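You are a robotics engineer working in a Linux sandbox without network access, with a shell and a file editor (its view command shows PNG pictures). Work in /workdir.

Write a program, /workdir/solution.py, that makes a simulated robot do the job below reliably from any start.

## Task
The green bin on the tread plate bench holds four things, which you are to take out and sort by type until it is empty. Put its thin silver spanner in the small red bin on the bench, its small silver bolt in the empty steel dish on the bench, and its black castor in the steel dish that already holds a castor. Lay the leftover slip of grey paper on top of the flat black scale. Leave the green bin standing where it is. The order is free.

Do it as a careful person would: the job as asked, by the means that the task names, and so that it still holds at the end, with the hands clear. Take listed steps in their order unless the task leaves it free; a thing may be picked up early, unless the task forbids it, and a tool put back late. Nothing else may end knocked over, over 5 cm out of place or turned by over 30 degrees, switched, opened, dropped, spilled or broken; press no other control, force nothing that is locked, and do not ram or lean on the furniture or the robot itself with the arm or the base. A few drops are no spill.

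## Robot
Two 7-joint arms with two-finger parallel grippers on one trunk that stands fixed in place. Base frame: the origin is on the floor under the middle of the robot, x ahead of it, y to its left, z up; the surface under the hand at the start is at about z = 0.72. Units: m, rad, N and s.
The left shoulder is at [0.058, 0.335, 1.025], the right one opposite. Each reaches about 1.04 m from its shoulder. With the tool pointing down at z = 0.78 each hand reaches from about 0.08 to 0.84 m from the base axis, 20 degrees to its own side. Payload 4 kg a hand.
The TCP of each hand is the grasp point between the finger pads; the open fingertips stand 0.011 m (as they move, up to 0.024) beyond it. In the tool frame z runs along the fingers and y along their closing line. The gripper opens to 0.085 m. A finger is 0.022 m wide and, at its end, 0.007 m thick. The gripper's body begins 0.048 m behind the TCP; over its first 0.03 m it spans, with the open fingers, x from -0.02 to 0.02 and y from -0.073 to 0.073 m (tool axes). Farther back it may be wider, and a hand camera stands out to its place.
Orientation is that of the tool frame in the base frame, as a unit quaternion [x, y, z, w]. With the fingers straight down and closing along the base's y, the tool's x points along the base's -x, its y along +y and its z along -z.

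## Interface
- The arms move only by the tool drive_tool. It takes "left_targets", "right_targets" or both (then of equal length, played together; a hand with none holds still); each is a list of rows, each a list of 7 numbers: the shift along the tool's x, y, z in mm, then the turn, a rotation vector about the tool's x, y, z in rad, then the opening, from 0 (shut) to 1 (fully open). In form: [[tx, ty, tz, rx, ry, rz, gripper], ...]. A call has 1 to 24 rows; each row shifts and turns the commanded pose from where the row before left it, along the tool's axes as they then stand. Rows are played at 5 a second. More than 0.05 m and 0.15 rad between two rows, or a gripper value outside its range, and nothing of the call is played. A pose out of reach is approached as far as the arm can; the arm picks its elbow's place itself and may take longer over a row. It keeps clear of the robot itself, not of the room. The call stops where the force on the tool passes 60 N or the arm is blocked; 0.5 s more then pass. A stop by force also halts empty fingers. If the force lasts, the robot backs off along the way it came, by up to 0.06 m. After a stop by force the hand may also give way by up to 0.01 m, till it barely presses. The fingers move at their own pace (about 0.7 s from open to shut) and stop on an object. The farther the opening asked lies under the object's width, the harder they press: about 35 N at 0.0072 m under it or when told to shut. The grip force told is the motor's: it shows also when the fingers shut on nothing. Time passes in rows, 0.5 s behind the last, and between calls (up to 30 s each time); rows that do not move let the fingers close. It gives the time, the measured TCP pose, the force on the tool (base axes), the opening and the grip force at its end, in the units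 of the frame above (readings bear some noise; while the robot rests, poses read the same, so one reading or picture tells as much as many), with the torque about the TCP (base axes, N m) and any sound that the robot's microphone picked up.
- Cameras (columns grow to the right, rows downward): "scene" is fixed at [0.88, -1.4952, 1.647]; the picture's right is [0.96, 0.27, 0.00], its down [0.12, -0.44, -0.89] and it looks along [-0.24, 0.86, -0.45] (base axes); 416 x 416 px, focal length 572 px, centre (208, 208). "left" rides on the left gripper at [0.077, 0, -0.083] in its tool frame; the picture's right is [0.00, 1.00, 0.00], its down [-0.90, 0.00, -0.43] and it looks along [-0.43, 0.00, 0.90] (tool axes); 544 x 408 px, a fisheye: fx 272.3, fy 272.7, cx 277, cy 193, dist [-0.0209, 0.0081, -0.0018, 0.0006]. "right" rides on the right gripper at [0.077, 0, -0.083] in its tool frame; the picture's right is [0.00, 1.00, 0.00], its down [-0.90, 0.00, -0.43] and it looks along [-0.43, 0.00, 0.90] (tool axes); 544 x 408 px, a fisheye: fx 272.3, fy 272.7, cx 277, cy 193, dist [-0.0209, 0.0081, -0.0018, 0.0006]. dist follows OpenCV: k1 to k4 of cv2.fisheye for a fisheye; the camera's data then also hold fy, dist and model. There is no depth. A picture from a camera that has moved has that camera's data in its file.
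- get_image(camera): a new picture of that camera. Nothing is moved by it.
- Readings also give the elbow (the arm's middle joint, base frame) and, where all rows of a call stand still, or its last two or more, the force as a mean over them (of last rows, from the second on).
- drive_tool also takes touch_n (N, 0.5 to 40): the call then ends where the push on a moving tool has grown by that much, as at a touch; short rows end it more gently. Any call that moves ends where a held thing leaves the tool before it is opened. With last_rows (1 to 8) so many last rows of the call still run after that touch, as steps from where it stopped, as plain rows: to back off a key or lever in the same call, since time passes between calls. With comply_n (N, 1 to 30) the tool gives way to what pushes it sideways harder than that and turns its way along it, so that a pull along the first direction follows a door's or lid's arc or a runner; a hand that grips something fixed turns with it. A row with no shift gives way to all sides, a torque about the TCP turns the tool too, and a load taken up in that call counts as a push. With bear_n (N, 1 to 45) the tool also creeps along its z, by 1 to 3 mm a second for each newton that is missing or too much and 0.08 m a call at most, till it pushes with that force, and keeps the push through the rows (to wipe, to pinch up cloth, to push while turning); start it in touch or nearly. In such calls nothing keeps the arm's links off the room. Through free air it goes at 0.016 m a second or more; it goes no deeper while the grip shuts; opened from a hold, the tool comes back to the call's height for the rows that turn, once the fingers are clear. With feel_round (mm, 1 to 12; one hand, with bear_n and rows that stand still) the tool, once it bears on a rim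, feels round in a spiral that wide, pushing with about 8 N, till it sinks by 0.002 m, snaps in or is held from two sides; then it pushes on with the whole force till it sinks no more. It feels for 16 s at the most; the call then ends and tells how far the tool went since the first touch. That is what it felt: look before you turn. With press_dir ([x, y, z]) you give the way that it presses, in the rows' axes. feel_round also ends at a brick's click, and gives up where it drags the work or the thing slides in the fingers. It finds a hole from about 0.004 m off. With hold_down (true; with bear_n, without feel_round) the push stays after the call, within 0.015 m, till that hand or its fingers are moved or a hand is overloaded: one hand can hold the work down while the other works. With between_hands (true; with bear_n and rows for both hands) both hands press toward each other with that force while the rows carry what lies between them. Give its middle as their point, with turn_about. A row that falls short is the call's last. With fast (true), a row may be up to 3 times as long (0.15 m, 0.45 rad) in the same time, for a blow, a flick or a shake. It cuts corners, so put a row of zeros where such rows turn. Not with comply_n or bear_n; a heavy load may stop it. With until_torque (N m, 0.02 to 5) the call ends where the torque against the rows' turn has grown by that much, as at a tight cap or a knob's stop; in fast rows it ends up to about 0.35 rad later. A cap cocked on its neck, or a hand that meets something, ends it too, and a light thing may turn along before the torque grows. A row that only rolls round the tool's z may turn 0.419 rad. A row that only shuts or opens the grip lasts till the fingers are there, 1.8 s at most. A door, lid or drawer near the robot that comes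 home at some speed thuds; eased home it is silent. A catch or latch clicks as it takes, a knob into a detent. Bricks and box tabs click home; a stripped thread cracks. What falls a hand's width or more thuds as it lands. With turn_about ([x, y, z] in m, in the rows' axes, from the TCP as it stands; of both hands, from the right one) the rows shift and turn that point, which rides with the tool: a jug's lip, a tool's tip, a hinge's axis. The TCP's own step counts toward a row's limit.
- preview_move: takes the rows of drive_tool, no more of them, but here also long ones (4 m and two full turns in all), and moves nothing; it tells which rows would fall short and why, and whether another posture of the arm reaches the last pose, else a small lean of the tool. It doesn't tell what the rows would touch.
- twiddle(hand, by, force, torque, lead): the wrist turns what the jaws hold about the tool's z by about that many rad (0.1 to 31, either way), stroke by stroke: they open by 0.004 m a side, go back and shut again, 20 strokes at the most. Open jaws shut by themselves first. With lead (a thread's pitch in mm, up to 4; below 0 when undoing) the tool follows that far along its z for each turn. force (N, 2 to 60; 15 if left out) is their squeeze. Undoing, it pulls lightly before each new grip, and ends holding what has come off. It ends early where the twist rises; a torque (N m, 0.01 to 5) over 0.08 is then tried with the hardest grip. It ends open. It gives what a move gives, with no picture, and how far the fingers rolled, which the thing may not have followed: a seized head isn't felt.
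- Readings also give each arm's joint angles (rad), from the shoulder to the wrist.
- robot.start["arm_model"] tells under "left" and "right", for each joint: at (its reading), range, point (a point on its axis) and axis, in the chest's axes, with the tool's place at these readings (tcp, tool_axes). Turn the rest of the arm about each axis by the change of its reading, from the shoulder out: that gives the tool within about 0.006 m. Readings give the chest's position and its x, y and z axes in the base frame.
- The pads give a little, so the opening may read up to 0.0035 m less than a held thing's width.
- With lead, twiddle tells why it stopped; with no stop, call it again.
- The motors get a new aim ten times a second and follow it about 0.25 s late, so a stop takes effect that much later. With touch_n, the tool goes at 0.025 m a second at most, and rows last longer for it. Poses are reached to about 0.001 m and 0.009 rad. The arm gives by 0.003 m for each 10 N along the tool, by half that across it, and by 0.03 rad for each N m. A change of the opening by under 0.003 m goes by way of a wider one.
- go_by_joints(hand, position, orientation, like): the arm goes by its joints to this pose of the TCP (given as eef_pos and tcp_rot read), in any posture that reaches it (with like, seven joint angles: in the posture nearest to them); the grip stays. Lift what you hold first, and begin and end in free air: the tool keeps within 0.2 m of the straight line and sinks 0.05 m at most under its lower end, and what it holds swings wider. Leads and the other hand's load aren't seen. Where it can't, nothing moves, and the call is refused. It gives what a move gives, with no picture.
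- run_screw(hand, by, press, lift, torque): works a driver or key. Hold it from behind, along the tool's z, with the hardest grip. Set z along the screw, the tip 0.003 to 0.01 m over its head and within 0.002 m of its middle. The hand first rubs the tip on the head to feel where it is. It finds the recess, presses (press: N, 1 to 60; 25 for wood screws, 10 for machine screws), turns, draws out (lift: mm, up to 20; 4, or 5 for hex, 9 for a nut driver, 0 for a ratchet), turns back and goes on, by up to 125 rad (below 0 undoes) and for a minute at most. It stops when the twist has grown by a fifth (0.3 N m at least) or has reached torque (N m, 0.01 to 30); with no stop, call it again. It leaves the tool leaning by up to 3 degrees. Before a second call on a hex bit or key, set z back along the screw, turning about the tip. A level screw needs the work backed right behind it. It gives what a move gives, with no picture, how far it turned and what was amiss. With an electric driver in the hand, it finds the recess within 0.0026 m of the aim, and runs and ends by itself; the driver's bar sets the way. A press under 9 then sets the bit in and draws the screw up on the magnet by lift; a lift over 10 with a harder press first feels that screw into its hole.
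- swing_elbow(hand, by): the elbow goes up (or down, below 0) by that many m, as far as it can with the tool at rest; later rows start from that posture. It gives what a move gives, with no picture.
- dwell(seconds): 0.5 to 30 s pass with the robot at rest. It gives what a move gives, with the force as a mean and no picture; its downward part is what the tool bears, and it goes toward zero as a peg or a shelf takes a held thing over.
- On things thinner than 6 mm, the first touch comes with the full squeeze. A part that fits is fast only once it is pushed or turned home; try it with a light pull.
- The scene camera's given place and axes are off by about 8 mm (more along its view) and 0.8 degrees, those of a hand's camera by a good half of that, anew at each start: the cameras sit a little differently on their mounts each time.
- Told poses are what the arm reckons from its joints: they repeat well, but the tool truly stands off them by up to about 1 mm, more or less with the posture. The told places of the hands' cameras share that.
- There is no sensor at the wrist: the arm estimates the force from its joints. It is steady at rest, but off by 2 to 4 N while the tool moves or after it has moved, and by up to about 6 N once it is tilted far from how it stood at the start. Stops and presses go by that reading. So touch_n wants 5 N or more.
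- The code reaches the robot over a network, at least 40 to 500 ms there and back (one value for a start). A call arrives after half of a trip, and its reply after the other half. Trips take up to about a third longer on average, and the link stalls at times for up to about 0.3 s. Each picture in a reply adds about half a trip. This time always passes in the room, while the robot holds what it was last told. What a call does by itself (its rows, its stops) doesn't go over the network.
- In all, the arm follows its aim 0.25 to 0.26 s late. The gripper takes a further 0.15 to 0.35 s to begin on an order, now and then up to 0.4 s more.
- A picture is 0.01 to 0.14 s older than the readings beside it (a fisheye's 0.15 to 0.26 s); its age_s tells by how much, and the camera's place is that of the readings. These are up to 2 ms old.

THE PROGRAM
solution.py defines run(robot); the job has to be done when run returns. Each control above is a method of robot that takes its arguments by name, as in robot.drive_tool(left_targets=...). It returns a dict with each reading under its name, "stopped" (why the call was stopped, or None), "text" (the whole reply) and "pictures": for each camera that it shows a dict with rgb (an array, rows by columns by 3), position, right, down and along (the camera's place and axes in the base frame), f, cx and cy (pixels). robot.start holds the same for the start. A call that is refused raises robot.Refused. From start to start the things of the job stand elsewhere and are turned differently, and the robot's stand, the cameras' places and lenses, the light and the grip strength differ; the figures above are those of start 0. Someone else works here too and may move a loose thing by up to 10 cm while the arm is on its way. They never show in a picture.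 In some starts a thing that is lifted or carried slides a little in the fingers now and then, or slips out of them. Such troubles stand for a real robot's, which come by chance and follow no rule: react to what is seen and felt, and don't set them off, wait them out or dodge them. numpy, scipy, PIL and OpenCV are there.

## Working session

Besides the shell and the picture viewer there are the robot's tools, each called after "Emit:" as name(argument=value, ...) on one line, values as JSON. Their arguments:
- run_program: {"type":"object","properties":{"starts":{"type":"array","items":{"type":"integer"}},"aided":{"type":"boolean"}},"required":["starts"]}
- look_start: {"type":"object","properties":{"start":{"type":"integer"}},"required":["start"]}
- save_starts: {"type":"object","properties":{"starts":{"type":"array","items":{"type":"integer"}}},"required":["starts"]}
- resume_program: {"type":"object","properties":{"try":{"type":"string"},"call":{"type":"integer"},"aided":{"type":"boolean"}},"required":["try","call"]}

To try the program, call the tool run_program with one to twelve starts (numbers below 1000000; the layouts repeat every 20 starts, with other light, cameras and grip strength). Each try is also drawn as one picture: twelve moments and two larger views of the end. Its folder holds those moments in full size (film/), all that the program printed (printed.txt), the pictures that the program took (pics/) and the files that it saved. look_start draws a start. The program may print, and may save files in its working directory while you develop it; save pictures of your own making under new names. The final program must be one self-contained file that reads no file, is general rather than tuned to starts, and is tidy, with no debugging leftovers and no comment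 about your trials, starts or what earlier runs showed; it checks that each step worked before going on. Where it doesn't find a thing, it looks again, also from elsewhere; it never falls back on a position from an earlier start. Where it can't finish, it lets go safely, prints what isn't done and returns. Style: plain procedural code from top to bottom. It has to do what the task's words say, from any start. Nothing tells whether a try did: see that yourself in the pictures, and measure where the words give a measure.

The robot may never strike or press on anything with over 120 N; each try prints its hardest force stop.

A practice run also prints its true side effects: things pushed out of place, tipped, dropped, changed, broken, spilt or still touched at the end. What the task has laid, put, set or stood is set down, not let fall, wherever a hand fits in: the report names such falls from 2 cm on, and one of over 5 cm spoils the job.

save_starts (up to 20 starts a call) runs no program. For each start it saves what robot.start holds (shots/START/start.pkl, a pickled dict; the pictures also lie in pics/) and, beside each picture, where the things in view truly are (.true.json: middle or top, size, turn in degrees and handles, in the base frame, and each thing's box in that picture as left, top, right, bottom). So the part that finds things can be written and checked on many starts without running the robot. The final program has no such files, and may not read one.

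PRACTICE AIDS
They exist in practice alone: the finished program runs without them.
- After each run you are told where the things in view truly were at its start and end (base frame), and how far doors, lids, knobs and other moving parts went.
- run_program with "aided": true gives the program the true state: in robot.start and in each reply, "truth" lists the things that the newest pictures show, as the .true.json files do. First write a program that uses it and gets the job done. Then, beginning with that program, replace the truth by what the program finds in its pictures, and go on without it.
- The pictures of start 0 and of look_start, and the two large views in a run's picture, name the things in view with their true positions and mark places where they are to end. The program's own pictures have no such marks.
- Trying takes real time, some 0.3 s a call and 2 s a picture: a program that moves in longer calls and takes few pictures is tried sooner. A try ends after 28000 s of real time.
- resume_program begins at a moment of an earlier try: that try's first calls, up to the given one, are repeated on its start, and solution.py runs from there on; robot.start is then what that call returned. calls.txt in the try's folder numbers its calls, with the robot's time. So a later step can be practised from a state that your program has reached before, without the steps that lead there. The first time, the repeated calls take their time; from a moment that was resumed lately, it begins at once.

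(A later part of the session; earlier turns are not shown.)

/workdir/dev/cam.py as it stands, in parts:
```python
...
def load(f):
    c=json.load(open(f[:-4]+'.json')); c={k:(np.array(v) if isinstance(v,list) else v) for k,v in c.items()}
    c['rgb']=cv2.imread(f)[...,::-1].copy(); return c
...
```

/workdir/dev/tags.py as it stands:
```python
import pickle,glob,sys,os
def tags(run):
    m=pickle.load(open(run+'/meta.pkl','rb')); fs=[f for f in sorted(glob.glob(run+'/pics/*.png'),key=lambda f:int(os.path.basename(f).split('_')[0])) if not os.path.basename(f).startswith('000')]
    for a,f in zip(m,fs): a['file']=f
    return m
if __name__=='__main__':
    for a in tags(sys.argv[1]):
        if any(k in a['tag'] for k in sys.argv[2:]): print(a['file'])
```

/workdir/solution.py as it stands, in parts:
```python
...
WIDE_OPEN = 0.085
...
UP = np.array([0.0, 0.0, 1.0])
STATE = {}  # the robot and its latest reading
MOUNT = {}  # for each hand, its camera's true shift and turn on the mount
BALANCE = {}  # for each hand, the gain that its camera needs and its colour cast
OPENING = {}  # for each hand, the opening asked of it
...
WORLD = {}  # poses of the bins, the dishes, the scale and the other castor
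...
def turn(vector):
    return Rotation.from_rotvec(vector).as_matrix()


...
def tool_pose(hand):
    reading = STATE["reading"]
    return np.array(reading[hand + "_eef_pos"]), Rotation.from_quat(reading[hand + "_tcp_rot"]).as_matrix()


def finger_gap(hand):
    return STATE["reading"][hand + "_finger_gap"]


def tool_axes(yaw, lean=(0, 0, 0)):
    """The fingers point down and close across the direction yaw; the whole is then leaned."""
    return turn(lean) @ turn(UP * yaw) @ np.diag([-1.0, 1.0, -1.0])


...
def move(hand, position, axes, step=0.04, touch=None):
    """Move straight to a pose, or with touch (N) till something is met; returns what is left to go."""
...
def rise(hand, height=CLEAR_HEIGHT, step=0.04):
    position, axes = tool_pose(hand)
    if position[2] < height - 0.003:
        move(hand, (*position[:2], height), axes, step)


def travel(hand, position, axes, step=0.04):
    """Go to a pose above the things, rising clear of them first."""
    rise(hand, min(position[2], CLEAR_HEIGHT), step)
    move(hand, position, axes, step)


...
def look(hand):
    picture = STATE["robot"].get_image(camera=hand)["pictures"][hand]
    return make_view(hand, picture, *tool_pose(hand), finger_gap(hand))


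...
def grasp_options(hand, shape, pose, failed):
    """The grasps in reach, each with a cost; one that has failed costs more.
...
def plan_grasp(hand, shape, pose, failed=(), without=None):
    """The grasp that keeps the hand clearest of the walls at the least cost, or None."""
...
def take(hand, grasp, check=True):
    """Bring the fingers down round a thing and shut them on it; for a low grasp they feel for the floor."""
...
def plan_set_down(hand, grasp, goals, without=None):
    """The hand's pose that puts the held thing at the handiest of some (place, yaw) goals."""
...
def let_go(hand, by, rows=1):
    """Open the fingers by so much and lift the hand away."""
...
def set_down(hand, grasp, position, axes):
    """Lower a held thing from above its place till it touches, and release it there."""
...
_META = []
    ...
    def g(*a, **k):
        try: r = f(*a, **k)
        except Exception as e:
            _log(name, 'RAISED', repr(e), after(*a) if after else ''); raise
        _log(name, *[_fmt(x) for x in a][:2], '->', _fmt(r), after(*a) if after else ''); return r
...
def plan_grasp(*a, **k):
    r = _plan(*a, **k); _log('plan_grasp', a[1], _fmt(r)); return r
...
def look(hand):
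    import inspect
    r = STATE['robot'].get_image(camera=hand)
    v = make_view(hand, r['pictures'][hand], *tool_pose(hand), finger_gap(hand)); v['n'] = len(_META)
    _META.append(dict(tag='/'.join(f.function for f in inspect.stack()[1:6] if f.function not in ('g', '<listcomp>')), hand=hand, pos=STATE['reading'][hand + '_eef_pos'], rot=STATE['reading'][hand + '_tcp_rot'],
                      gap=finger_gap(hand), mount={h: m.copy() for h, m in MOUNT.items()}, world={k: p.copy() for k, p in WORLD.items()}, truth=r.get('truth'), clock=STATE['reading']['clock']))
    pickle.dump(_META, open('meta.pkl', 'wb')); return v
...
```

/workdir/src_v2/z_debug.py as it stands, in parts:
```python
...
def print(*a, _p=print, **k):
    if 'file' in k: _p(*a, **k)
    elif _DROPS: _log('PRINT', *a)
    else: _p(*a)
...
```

View /workdir/dev/s.png

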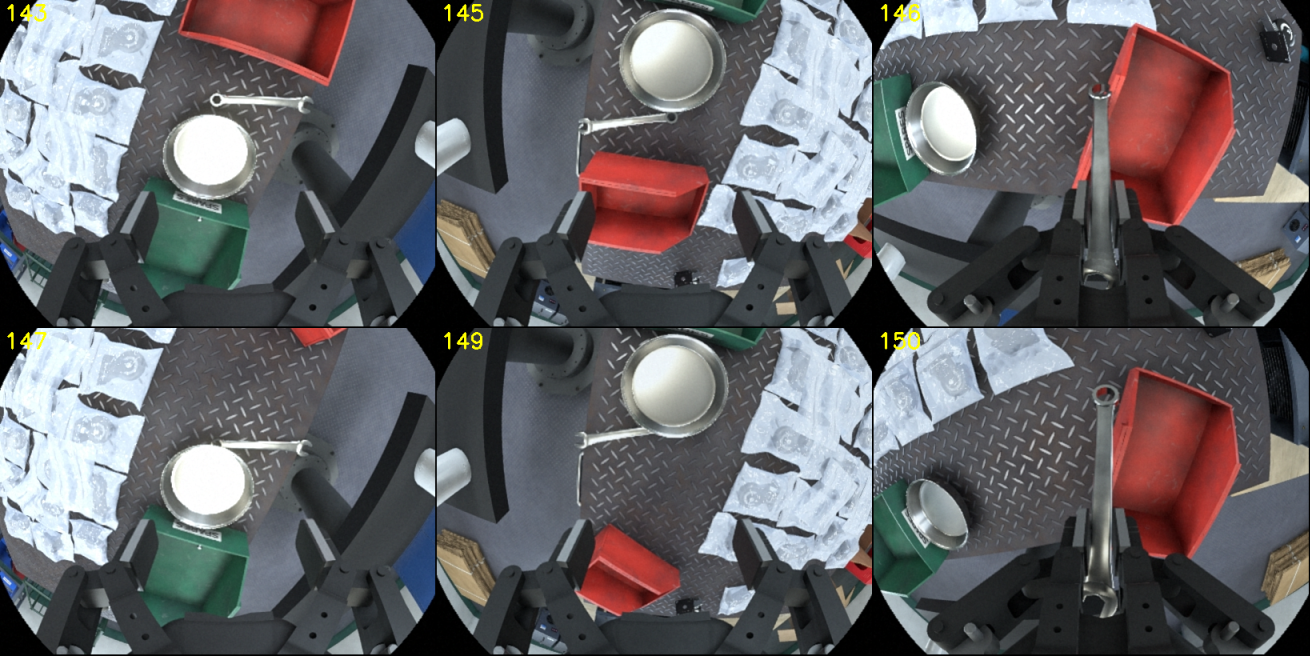

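```bash
cd /workdir; grep "sort_out" runs/013_start20/log.txt; awk 'NR>=128 && NR<=150' runs/013_start20/calls.txt | cut -c1-110; python - <<'EOF'
import sys; sys.path.insert(0,'/workdir/dev')
from lab import *
m=tags('runs/013_start20'); print([t for t in m[55]['truth'] if t['name']=='spanner']); print({k:v.round(4).tolist() for k,v in m[55]['world'].items()})
EOF
```

```text
 235.9 sort_out left castor -> True 
 341.7 sort_out left paper -> True 
 459.6 sort_out right spanner -> True 
 539.0 sort_out right bolt -> True 
128 321.9 s drive_tool
129 326.7 s drive_tool
130 329.4 s drive_tool
131 330.9 s drive_tool
132 332.5 s drive_tool
133 334.0 s drive_tool
134 334.2 s get_image
135 337.9 s drive_tool
136 338.1 s get_image
137 341.7 s drive_tool
138 341.9 s get_image
139 345.3 s drive_tool
140 350.6 s go_by_joints
141 354.1 s drive_tool
142 354.4 s get_image
143 358.0 s drive_tool
144 358.2 s get_image
145 361.9 s drive_tool
146 362.1 s get_image
147 367.8 s drive_tool
148 368.0 s get_image
149 371.7 s drive_tool
150 371.9 s get_image
[{'name': 'spanner', 'centre': [0.55, 0.075, 0.728], 'size': [0.174, 0.03, 0.009], 'yaw': -90.0, 'tilt': 1, 'foot_top_z': [0.722, 0.733], 'handles': [[0.549, 0.074, 0.728]]}]
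{'green bin': [0.5053, 0.1176, 0.72, -0.0096, 0.0, 0.0], 'castor dish': [0.7523, 0.3699, 0.72, 0.0, 0.0, 0.0], 'scale': [0.4874, 0.4916, 0.72, 4.805, 0.0, 0.0], 'red bin': [0.52, -0.3598, 0.72, 1.6129, 0.0, 0.0], 'empty dish': [0.5151, -0.1189, 0.72, 0.0, 0.0, 0.0], 'other castor': [0.7833, 0.3709, 0.734, 4.4911, 0.0, -1.3513]}
```

```bash
cd /workdir && cat > dev/e10.py <<'EOF'

def true_pose(hand, name='spanner'):
    look(hand)
    t = [t for t in _META[-1]['truth'] if t['name'] == name][0]
    return np.array([*t['centre'][:2], t['centre'][2] - 0.004, np.radians(t['yaw']), 0, 0]), t
def run(robot):
    global grips
    STATE.update(robot=robot, reading=robot.start); hand = 'right'
    WORLD.update({k: np.array(v) for k, v in {'green bin': [0.505, 0.12, 0.72, 0, 0.0, 0.0], 'red bin': [0.52, -0.3598, 0.72, 1.6129, 0.0, 0.0]}.items()})
    MOUNT[hand], OPENING[hand], BALANCE[hand] = np.zeros(6), WIDE_OPEN, (1, np.ones(3, np.float32))
    for x in (0.004, -0.004, -0.012, 0.009, 0.013, -0.02, -0.028, 0.018):
        try:
            travel(hand, np.array([0.505, 0.1, 0.95]), tool_axes(-np.pi / 2))
            pose, t = true_pose(hand); pose[2] = 0.724
            grips = lambda *a: [((x, 0, 0), 0, 0.015, 0)]
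            grasp = plan_grasp(hand, 'spanner', pose); take(hand, grasp, check=False)
            rise(hand, 1.0, step=0.025); a = true_pose(hand)[1]['tilt']
            p, ax = tool_pose(hand)
            for d in (-0.15, 0):
                move(hand, p + (0, d, 0), ax @ turn((0, 0, d * 5)))
            b = true_pose(hand)[1]['tilt']; STATE['reading'] = robot.dwell(seconds=5); c = true_pose(hand)[1]['tilt']
            print('x', x, 'gap', finger_gap(hand), 'tilts', a, b, c)
            position, axes = plan_set_down(hand, grasp, [(np.array([0.515, 0.11, 0.724]), pose[3])])
            move(hand, (*position[:2], 1.0), axes); set_down(hand, grasp, position, axes)
        except RuntimeError as e:
            print(x, e); let_go(hand, 0.01)
EOF
cat src/*.py dev/e10.py > solution.py
```

```text
(no output)
```

Emit:
resume_program(try="013_start20", call=140, aided=true)

```text
start 20: the program crashed; ended at 650 s after 141 calls; force stops 0; side effects: none; picture: runs/019_start20/film.png
truly, at the start (base frame, m): bare castor middle [0.476, 0.101, 0.726], turned -89.0 degrees; steel parts dish middle [0.75, 0.37, 0.741], turned -90.0 degrees; spanner middle [0.55, 0.075, 0.728], turned -90.0 degrees; small red spares bin middle [0.519, -0.36, 0.77], turned 93.0 degrees; castor bolt middle [0.485, 0.024, 0.728], turned -90.0 degrees; steel parts dish middle [0.514, -0.119, 0.741], turned 92.0 degrees; paper scrap middle [0.505, 0.19, 0.724], its own corners [[0.513, 0.26, 0.724], [0.439, 0.166, 0.724], [0.498, 0.119, 0.724], [0.572, 0.214, 0.724]], 100% lying open; kitchen scale middle [0.487, 0.492, 0.729], turned -84.0 degrees; kitchen scale tare button middle [0.407, 0.429, 0.739], slid to -0.0 (shut 0.0, open 0.002); far brake castor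 wheel middle [0.747, 0.356, 0.775], turned to 0.1 degrees (shut 0.0, open 360.0); bare castor wheel middle [0.476, 0.087, 0.765], turned to -0.5 degrees (shut 0.0, open 360.0); far brake castor fork middle [0.749, 0.365, 0.756], turned to -12.6 degrees (shut 0.0, open 360.0); bare castor fork middle [0.476, 0.096, 0.746], turned to -1.3 degrees (shut 0.0, open 360.0); far brake castor pedal middle [0.743, 0.336, 0.746], turned to -0.0 degrees (shut 0.0, open 24.0); far brake castor middle [0.75, 0.37, 0.736], turned -90.0 degrees; large green spares bin middle [0.505, 0.12, 0.79], turned 0.0 degrees
truly, at the end (base frame, m): bare castor middle [0.721, 0.372, 0.736], turned -92.0 degrees; steel parts dish middle [0.75, 0.37, 0.741], turned -90.0 degrees; spanner middle [0.572, 0.15, 0.728], turned -85.0 degrees; small red spares bin middle [0.519, -0.36, 0.77], turned 93.0 degrees; castor bolt middle [0.492, 0.027, 0.728], turned -89.0 degrees; steel parts dish middle [0.514, -0.119, 0.741], turned 92.0 degrees; paper scrap middle [0.53, 0.494, 0.742], its own corners [[0.584, 0.536, 0.738], [0.476, 0.528, 0.738], [0.482, 0.453, 0.738], [0.589, 0.461, 0.738]], 96% lying open; kitchen scale middle [0.487, 0.492, 0.729], turned -84.0 degrees; large green spares bin middle [0.511, 0.123, 0.79], turned 1.0 degrees; kitchen scale tare button middle [0.407, 0.429, 0.739], slid to -0.0 (shut 0.0, open 0.002); castor wheel middle [0.72, 0.128, 0.736], turned to -0.1 degrees (shut 0.0, open 360.0); bagged castor middle [0.71, 0.005, 0.745], turned -5.0 degrees; castor out of the front left bag of the heap middle [0.731, 0.09, 0.745], turned 176.0 degrees; castor fork middle [0.728, 0.109, 0.74], turned to -1.6 degrees (shut 0.0, open 360.0); front left full polythene bag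 of the heap middle [0.731, 0.133, 0.741]; full polythene bag middle [0.714, -0.011, 0.74]
truly, parts that move: kitchen scale tare button slides from 0 (shut) to 2 (open) mm: -0 at the start, -0 to -0 on the way, -0 at the end; far brake castor wheel turns from 0 (shut) to 360 (open) degrees: 0.1 at the start, 0 to 0.1 on the way, 0.1 at the end; bare castor wheel turns from 0 (shut) to 360 (open) degrees: -0.5 at the start, -1.9 to -0.5 on the way, -1.9 at the end; far brake castor fork turns from 0 (shut) to 360 (open) degrees: -12.6 at the start, -12.6 to -11.4 on the way, -11.7 at the end; bare castor fork turns from 0 (shut) to 360 (open) degrees: -1.3 at the start, -1.3 to -0.4 on the way, -1.1 at the end; far brake castor pedal turns from 0 (shut) to 24 (open) degrees: -0 at the start, -0 to -0 on the way, -0 at the end; castor fork turns from 0 (shut) to 360 (open) degrees: -1.5 at the start, -1.9 to -1.2 on the way, -1.6 at the end; near brake castor fork turns from 0 (shut) to 360 (open) degrees: -12.6 at the start, -12.6 to -12.6 on the way, -12.6 at the end
x 0.004 gap 0.0137 tilts 1 1 1
x -0.004 gap 0.0137 tilts 1 1 1
x -0.012 gap 0.0133 tilts 0 1 1
x 0.009 gap 0.0141 tilts 1 1 1
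x 0.013 gap 0.0141 tilts 1 1 1
x -0.02 gap 0.0133 tilts 0 0 0
-0.028 the fingers did not close on it as they should
Traceback (most recent call last):
  File "solution.py", line 1327, in run
    grasp = plan_grasp(hand, 'spanner', pose); take(hand, grasp, check=False)
                                               ~~~~^^^^^^^^^^^^^^^^^^^^^^^^^^
  File "solution.py", line 1251, in g
    try: r = f(*a, **k)
             ~^^^^^^^^^
  File "solution.py", line 989, in take
    come_down(hand, grasp["position"] + UP * 0.006 * grasp["low"], grasp["axes"], grasp["opening"])
                    ~~~~~^^^^^^^^^^^^
TypeError: 'NoneType' object is not subscriptable
```

```bash
cd /workdir && tail -12 runs/019_start20/log.txt | cut -c1-220; python - <<'EOF'
s=open('/workdir/dev/e10.py').read()
s=s.replace("for x in (0.004, -0.004, -0.012, 0.009, 0.013, -0.02, -0.028, 0.018):","for x, lean in ((0.004, 0), (0.004, 0.17), (0.004, 0.35), (0.004, -0.52), (-0.008, 0.35), (0.012, -0.35), (0.018, 0), (0.025, 0), (0.032, 0)):")
s=s.replace("            grasp = plan_grasp(hand, 'spanner', pose); take","            opts = [g for c, g in grasp_options(hand, 'spanner', pose, []) if abs((g['turn'] @ UP)[0] - np.sin(lean)) < 0.02]\n            grasp = opts[0] if lean or x != 0.004 else plan_grasp(hand, 'spanner', pose); take")
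s=s.replace("print('x', x,","print('x', x, lean,").replace("    global grips\n","    global grips\n")
s=s.replace("0.515, 0.11, 0.724","0.51, 0.125, 0.724")
open('/workdir/dev/e10.py','w').write(s)
EOF
cat src/*.py dev/e10.py > solution.py
```

```text
 552.8 take right {position=[0.5167 0.097  0.749 ] opening=0.033 width=0.015 yaw/lean=[-87.   0.  -0.]} -> None tcp [0.5153 0.0992 0.7484] gap 0.0141
 580.6 let_go right 0.006 -> None tcp [0.5154 0.0969 0.9206] gap 0.0205
 581.7 plan_grasp spanner {position=[0.5136 0.128  0.749 ] opening=0.033 width=0.015 yaw/lean=[-86.   0.  -0.]}
 592.5 touch_down right 0.01711 -> True tcp [0.5141 0.128  0.7475] gap 0.0331
 597.2 take right {position=[0.5136 0.128  0.749 ] opening=0.033 width=0.015 yaw/lean=[-86.   0.  -0.]} -> None tcp [0.5138 0.1295 0.7484] gap 0.0133
 625.0 let_go right 0.006 -> None tcp [0.5129 0.1299 0.9205] gap 0.0194
 626.4 plan_grasp spanner {position=[0.5126 0.1369 0.749 ] opening=0.033 width=0.015 yaw/lean=[-85.   0.  -0.]}
 637.1 touch_down right 0.01711 -> True tcp [0.513  0.1361 0.7474] gap 0.0331
 643.1 take RAISED RuntimeError('the fingers did not close on it as they should') tcp [0.5128 0.1375 0.7479] gap 0.0000
 648.1 let_go right 0.01 -> None tcp [0.5128 0.1359 0.9204] gap 0.0099
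 649.4 plan_grasp spanner None
 649.4 take RAISED TypeError("'NoneType' object is not subscriptable") tcp [0.5042 0.0996 0.9502] gap 0.0099
```

Emit:
resume_program(try="013_start20", call=140, aided=true)

```text
start 20: the program ran to its end; ended at 683 s after 154 calls; force stops 0; side effects: none; picture: runs/020_start20/film.png
truly, at the start (base frame, m): bare castor middle [0.476, 0.101, 0.726], turned -89.0 degrees; steel parts dish middle [0.75, 0.37, 0.741], turned -90.0 degrees; spanner middle [0.55, 0.075, 0.728], turned -90.0 degrees; small red spares bin middle [0.519, -0.36, 0.77], turned 93.0 degrees; castor bolt middle [0.485, 0.024, 0.728], turned -90.0 degrees; steel parts dish middle [0.514, -0.119, 0.741], turned 92.0 degrees; paper scrap middle [0.505, 0.19, 0.724], its own corners [[0.513, 0.26, 0.724], [0.439, 0.166, 0.724], [0.498, 0.119, 0.724], [0.572, 0.214, 0.724]], 100% lying open; kitchen scale middle [0.487, 0.492, 0.729], turned -84.0 degrees; kitchen scale tare button middle [0.407, 0.429, 0.739], slid to -0.0 (shut 0.0, open 0.002); far brake castor wheel middle [0.747, 0.356, 0.775], turned to 0.1 degrees (shut 0.0, open 360.0); bare castor wheel middle [0.476, 0.087, 0.765], turned to -0.5 degrees (shut 0.0, open 360.0); far brake castor fork middle [0.749, 0.365, 0.756], turned to -12.6 degrees (shut 0.0, open 360.0); bare castor fork middle [0.476, 0.096, 0.746], turned to -1.3 degrees (shut 0.0, open 360.0); far brake castor pedal middle [0.743, 0.336, 0.746], turned to -0.0 degrees (shut 0.0, open 24.0); far brake castor middle [0.75, 0.37, 0.736], turned -90.0 degrees; large green spares bin middle [0.505, 0.12, 0.79], turned 0.0 degrees
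truly, at the end (base frame, m): bare castor middle [0.721, 0.372, 0.736], turned -92.0 degrees; steel parts dish middle [0.75, 0.37, 0.741], turned -90.0 degrees; spanner middle [0.588, 0.117, 0.728], turned -89.0 degrees; small red spares bin middle [0.519, -0.36, 0.77], turned 93.0 degrees; castor bolt middle [0.502, 0.026, 0.728], turned -89.0 degrees; steel parts dish middle [0.514, -0.119, 0.741], turned 92.0 degrees; paper scrap middle [0.53, 0.494, 0.742], its own corners [[0.584, 0.536, 0.738], [0.476, 0.528, 0.738], [0.482, 0.453, 0.738], [0.589, 0.461, 0.738]], 96% lying open; kitchen scale middle [0.487, 0.492, 0.729], turned -84.0 degrees; large green spares bin middle [0.519, 0.123, 0.79], turned 1.0 degrees; castor out of the front left bag of the heap middle [0.731, 0.09, 0.745], turned 176.0 degrees; bagged castor middle [0.71, 0.005, 0.745], turned -5.0 degrees; castor fork middle [0.728, 0.109, 0.74], turned to -1.6 degrees (shut 0.0, open 360.0); castor wheel middle [0.72, 0.128, 0.736], turned to -0.1 degrees (shut 0.0, open 360.0); front left full polythene bag of the heap middle [0.731, 0.133, 0.741]; castor fork middle [0.713, -0.015, 0.74], turned to -1.2 degrees (shut 0.0, open 360.0); full polythene bag middle [0.714, -0.011, 0.74]
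truly, parts that move: kitchen scale tare button slides from 0 (shut) to 2 (open) mm: -0 at the start, -0 to -0 on the way, -0 at the end; far brake castor wheel turns from 0 (shut) to 360 (open) degrees: 0.1 at the start, 0.1 to 0.1 on the way, 0.1 at the end; bare castor wheel turns from 0 (shut) to 360 (open) degrees: -0.5 at the start, -1.9 to -0.5 on the way, -1.9 at the end; far brake castor fork turns from 0 (shut) to 360 (open) degrees: -12.6 at the start, -12.6 to -12.6 on the way, -12.6 at the end; bare castor fork turns from 0 (shut) to 360 (open) degrees: -1.3 at the start, -1.3 to -1.1 on the way, -1.1 at the end; far brake castor pedal turns from 0 (shut) to 24 (open) degrees: -0 at the start, -0 to -0 on the way, -0 at the end; castor fork turns from 0 (shut) to 360 (open) degrees: -1.5 at the start, -1.6 to -1.2 on the way, -1.6 at the end; near brake castor fork turns from 0 (shut) to 360 (open) degrees: -12.6 at the start, -12.6 to -12.6 on the way, -12.6 at the end
x 0.004 0 gap 0.0137 tilts 1 1 1
x 0.004 0.17 gap 0.0137 tilts 0 0 0
x 0.004 0.35 gap 0.0137 tilts 1 1 1
x 0.004 -0.52 gap 0.0137 tilts 1 1 1
x -0.008 0.35 gap 0.0133 tilts 1 0 1
x 0.012 -0.35 gap 0.0137 tilts 6 6 6
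0.018 the fingers did not close on it as they should
0.025 the hand met something on its way down
0.032 the hand met something on its way down
```

```bash
cd /workdir && python - <<'EOF'
import sys; sys.path.insert(0,'/workdir/dev')
import pickle
for run in ('019_start20','020_start20'):
    m=pickle.load(open('runs/'+run+'/meta.pkl','rb'))
    for a in m[::4]+m[-3:]:
        print(run[:3],a['clock'],[(t['name'][:7],t['centre'],t['yaw']) for t in a['truth'] if t['name'] in('spanner','large green spares bin','castor bolt')])
EOF
tail -16 runs/020_start20/log.txt | cut -c1-200
```

```text
019 354.3 [('spanner', [0.55, 0.075, 0.728], -90.0), ('castor ', [0.485, 0.024, 0.728], -90.0), ('large g', [0.505, 0.12, 0.79], 0.0)]
019 404.0 [('spanner', [0.515, 0.109, 0.728], -90.0), ('castor ', [0.485, 0.024, 0.728], -90.0), ('large g', [0.505, 0.12, 0.79], 0.0)]
019 449.1 [('spanner', [0.516, 0.108, 0.728], -89.0), ('castor ', [0.485, 0.024, 0.728], -90.0), ('large g', [0.505, 0.12, 0.79], 0.0)]
019 494.0 [('spanner', [0.515, 0.109, 0.728], -88.0), ('castor ', [0.485, 0.024, 0.728], -90.0), ('large g', [0.505, 0.12, 0.79], 0.0)]
019 538.1 [('spanner', [0.516, 0.11, 0.728], -87.0), ('castor ', [0.489, 0.026, 0.728], -90.0), ('large g', [0.508, 0.122, 0.79], 0.0)]
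019 581.7 [('spanner', [0.515, 0.108, 0.728], -86.0), ('castor ', [0.491, 0.027, 0.728], -89.0), ('large g', [0.51, 0.123, 0.79], 1.0)]
019 626.4 [('spanner', [0.515, 0.109, 0.728], -85.0), ('castor ', [0.492, 0.027, 0.728], -89.0), ('large g', [0.511, 0.123, 0.79], 1.0)]
019 611.5 [('spanner', [0.516, 0.108, 0.973], -85.0), ('castor ', [0.492, 0.027, 0.728], -89.0), ('large g', [0.511, 0.123, 0.79], 1.0)]
019 626.4 [('spanner', [0.515, 0.109, 0.728], -85.0), ('castor ', [0.492, 0.027, 0.728], -89.0), ('large g', [0.511, 0.123, 0.79], 1.0)]
019 649.4 [('spanner', [0.572, 0.15, 0.728], -85.0), ('castor ', [0.492, 0.027, 0.728], -89.0), ('large g', [0.511, 0.123, 0.79], 1.0)]
020 354.3 [('spanner', [0.55, 0.075, 0.728], -90.0), ('castor ', [0.485, 0.024, 0.728], -90.0), ('large g', [0.505, 0.12, 0.79], 0.0)]
020 404.1 [('spanner', [0.51, 0.124, 0.728], -89.0), ('castor ', [0.485, 0.024, 0.728], -90.0), ('large g', [0.505, 0.12, 0.79], 0.0)]
020 448.8 [('spanner', [0.51, 0.125, 0.728], -88.0), ('castor ', [0.488, 0.026, 0.728], -90.0), ('large g', [0.508, 0.122, 0.79], 0.0)]
020 493.1 [('spanner', [0.51, 0.123, 0.728], -88.0), ('castor ', [0.492, 0.029, 0.728], -90.0), ('large g', [0.512, 0.124, 0.79], 0.0)]
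020 548.4 [('spanner', [0.512, 0.124, 0.728], -88.0), ('castor ', [0.492, 0.029, 0.728], -90.0), ('large g', [0.512, 0.124, 0.79], 0.0)]
020 593.0 [('spanner', [0.511, 0.124, 0.728], -87.0), ('castor ', [0.492, 0.029, 0.728], -90.0), ('large g', [0.512, 0.124, 0.79], 0.0)]
020 637.9 [('spanner', [0.511, 0.124, 0.728], -87.0), ('castor ', [0.492, 0.029, 0.728], -90.0), ('large g', [0.512, 0.124, 0.79], 0.0)]
020 637.9 [('spanner', [0.511, 0.124, 0.728], -87.0), ('castor ', [0.492, 0.029, 0.728], -90.0), ('large g', [0.512, 0.124, 0.79], 0.0)]
020 664.0 [('spanner', [0.58, 0.117, 0.728], -90.0), ('castor ', [0.492, 0.029, 0.728], -90.0), ('large g', [0.512, 0.124, 0.79], 0.0)]
020 675.7 [('spanner', [0.588, 0.117, 0.728], -89.0), ('castor ', [0.502, 0.026, 0.728], -89.0), ('large g', [0.519, 0.123, 0.79], 1.0)]
 509.3 touch_down right 0.01711 -> True tcp [0.5104 0.1138 0.7497] gap 0.0327
 513.5 take right {position=[0.5103 0.1135 0.7497] opening=0.033 width=0.015 yaw/lean=[92. 30.  1.]} -> None tcp [0.5095 0.1162 0.7504] gap 0.0137
 541.4 let_go right 0.006 -> None tcp [0.5114 0.1163 0.92  ] gap 0.0198
 559.3 touch_down right 0.01711 -> True tcp [0.5117 0.1304 0.7497] gap 0.0327
 563.9 take right {position=[0.5118 0.1309 0.7502] opening=0.033 width=0.015 yaw/lean=[-88.  20.   1.]} -> None tcp [0.5118 0.1328 0.7506] gap 0.0133
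 591.5 let_go right 0.006 -> None tcp [0.5104 0.1318 0.9195] gap 0.0198
 604.1 touch_down right 0.01711 -> True tcp [0.5122 0.1135 0.7496] gap 0.0334
 608.5 take right {position=[0.5116 0.1131 0.7502] opening=0.033 width=0.015 yaw/lean=[-87. -20.  -1.]} -> None tcp [0.5125 0.1144 0.7505] gap 0.0137
 636.1 let_go right 0.006 -> None tcp [0.5096 0.1155 0.9206] gap 0.0201
 648.4 touch_down right 0.01711 -> True tcp [0.5129 0.1057 0.7473] gap 0.0331
 657.9 take RAISED RuntimeError('the fingers did not close on it as they should') tcp [0.5122 0.107  0.7479] gap 0.0000
 662.9 let_go right 0.01 -> None tcp [0.5117 0.1056 0.9209] gap 0.0099
 670.1 take RAISED RuntimeError('the hand met something on its way down') tcp [0.5801 0.0921 0.8448] gap 0.0327
 674.2 let_go right 0.01 -> None tcp [0.5796 0.0927 0.9207] gap 0.0429
 680.6 take RAISED RuntimeError('the hand met something on its way down') tcp [0.5896 0.085  0.8775] gap 0.0327
 683.2 let_go right 0.01 -> None tcp [0.5886 0.0854 0.917 ] gap 0.0429
```

```bash
cd /workdir; ls; wc -l src/*.py
```

```text
dev
pics
runs
shots
solution.py
src
src_old
src_v1
src_v2
start0
   47 src/a_head.py
  116 src/b_shapes.py
  153 src/c_camera.py
  228 src/d_match.py
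  141 src/e_move.py
  175 src/f_find.py
  227 src/g_grasp.py
  146 src/h_job.py
   78 src/z_debug.py
 1311 total
```

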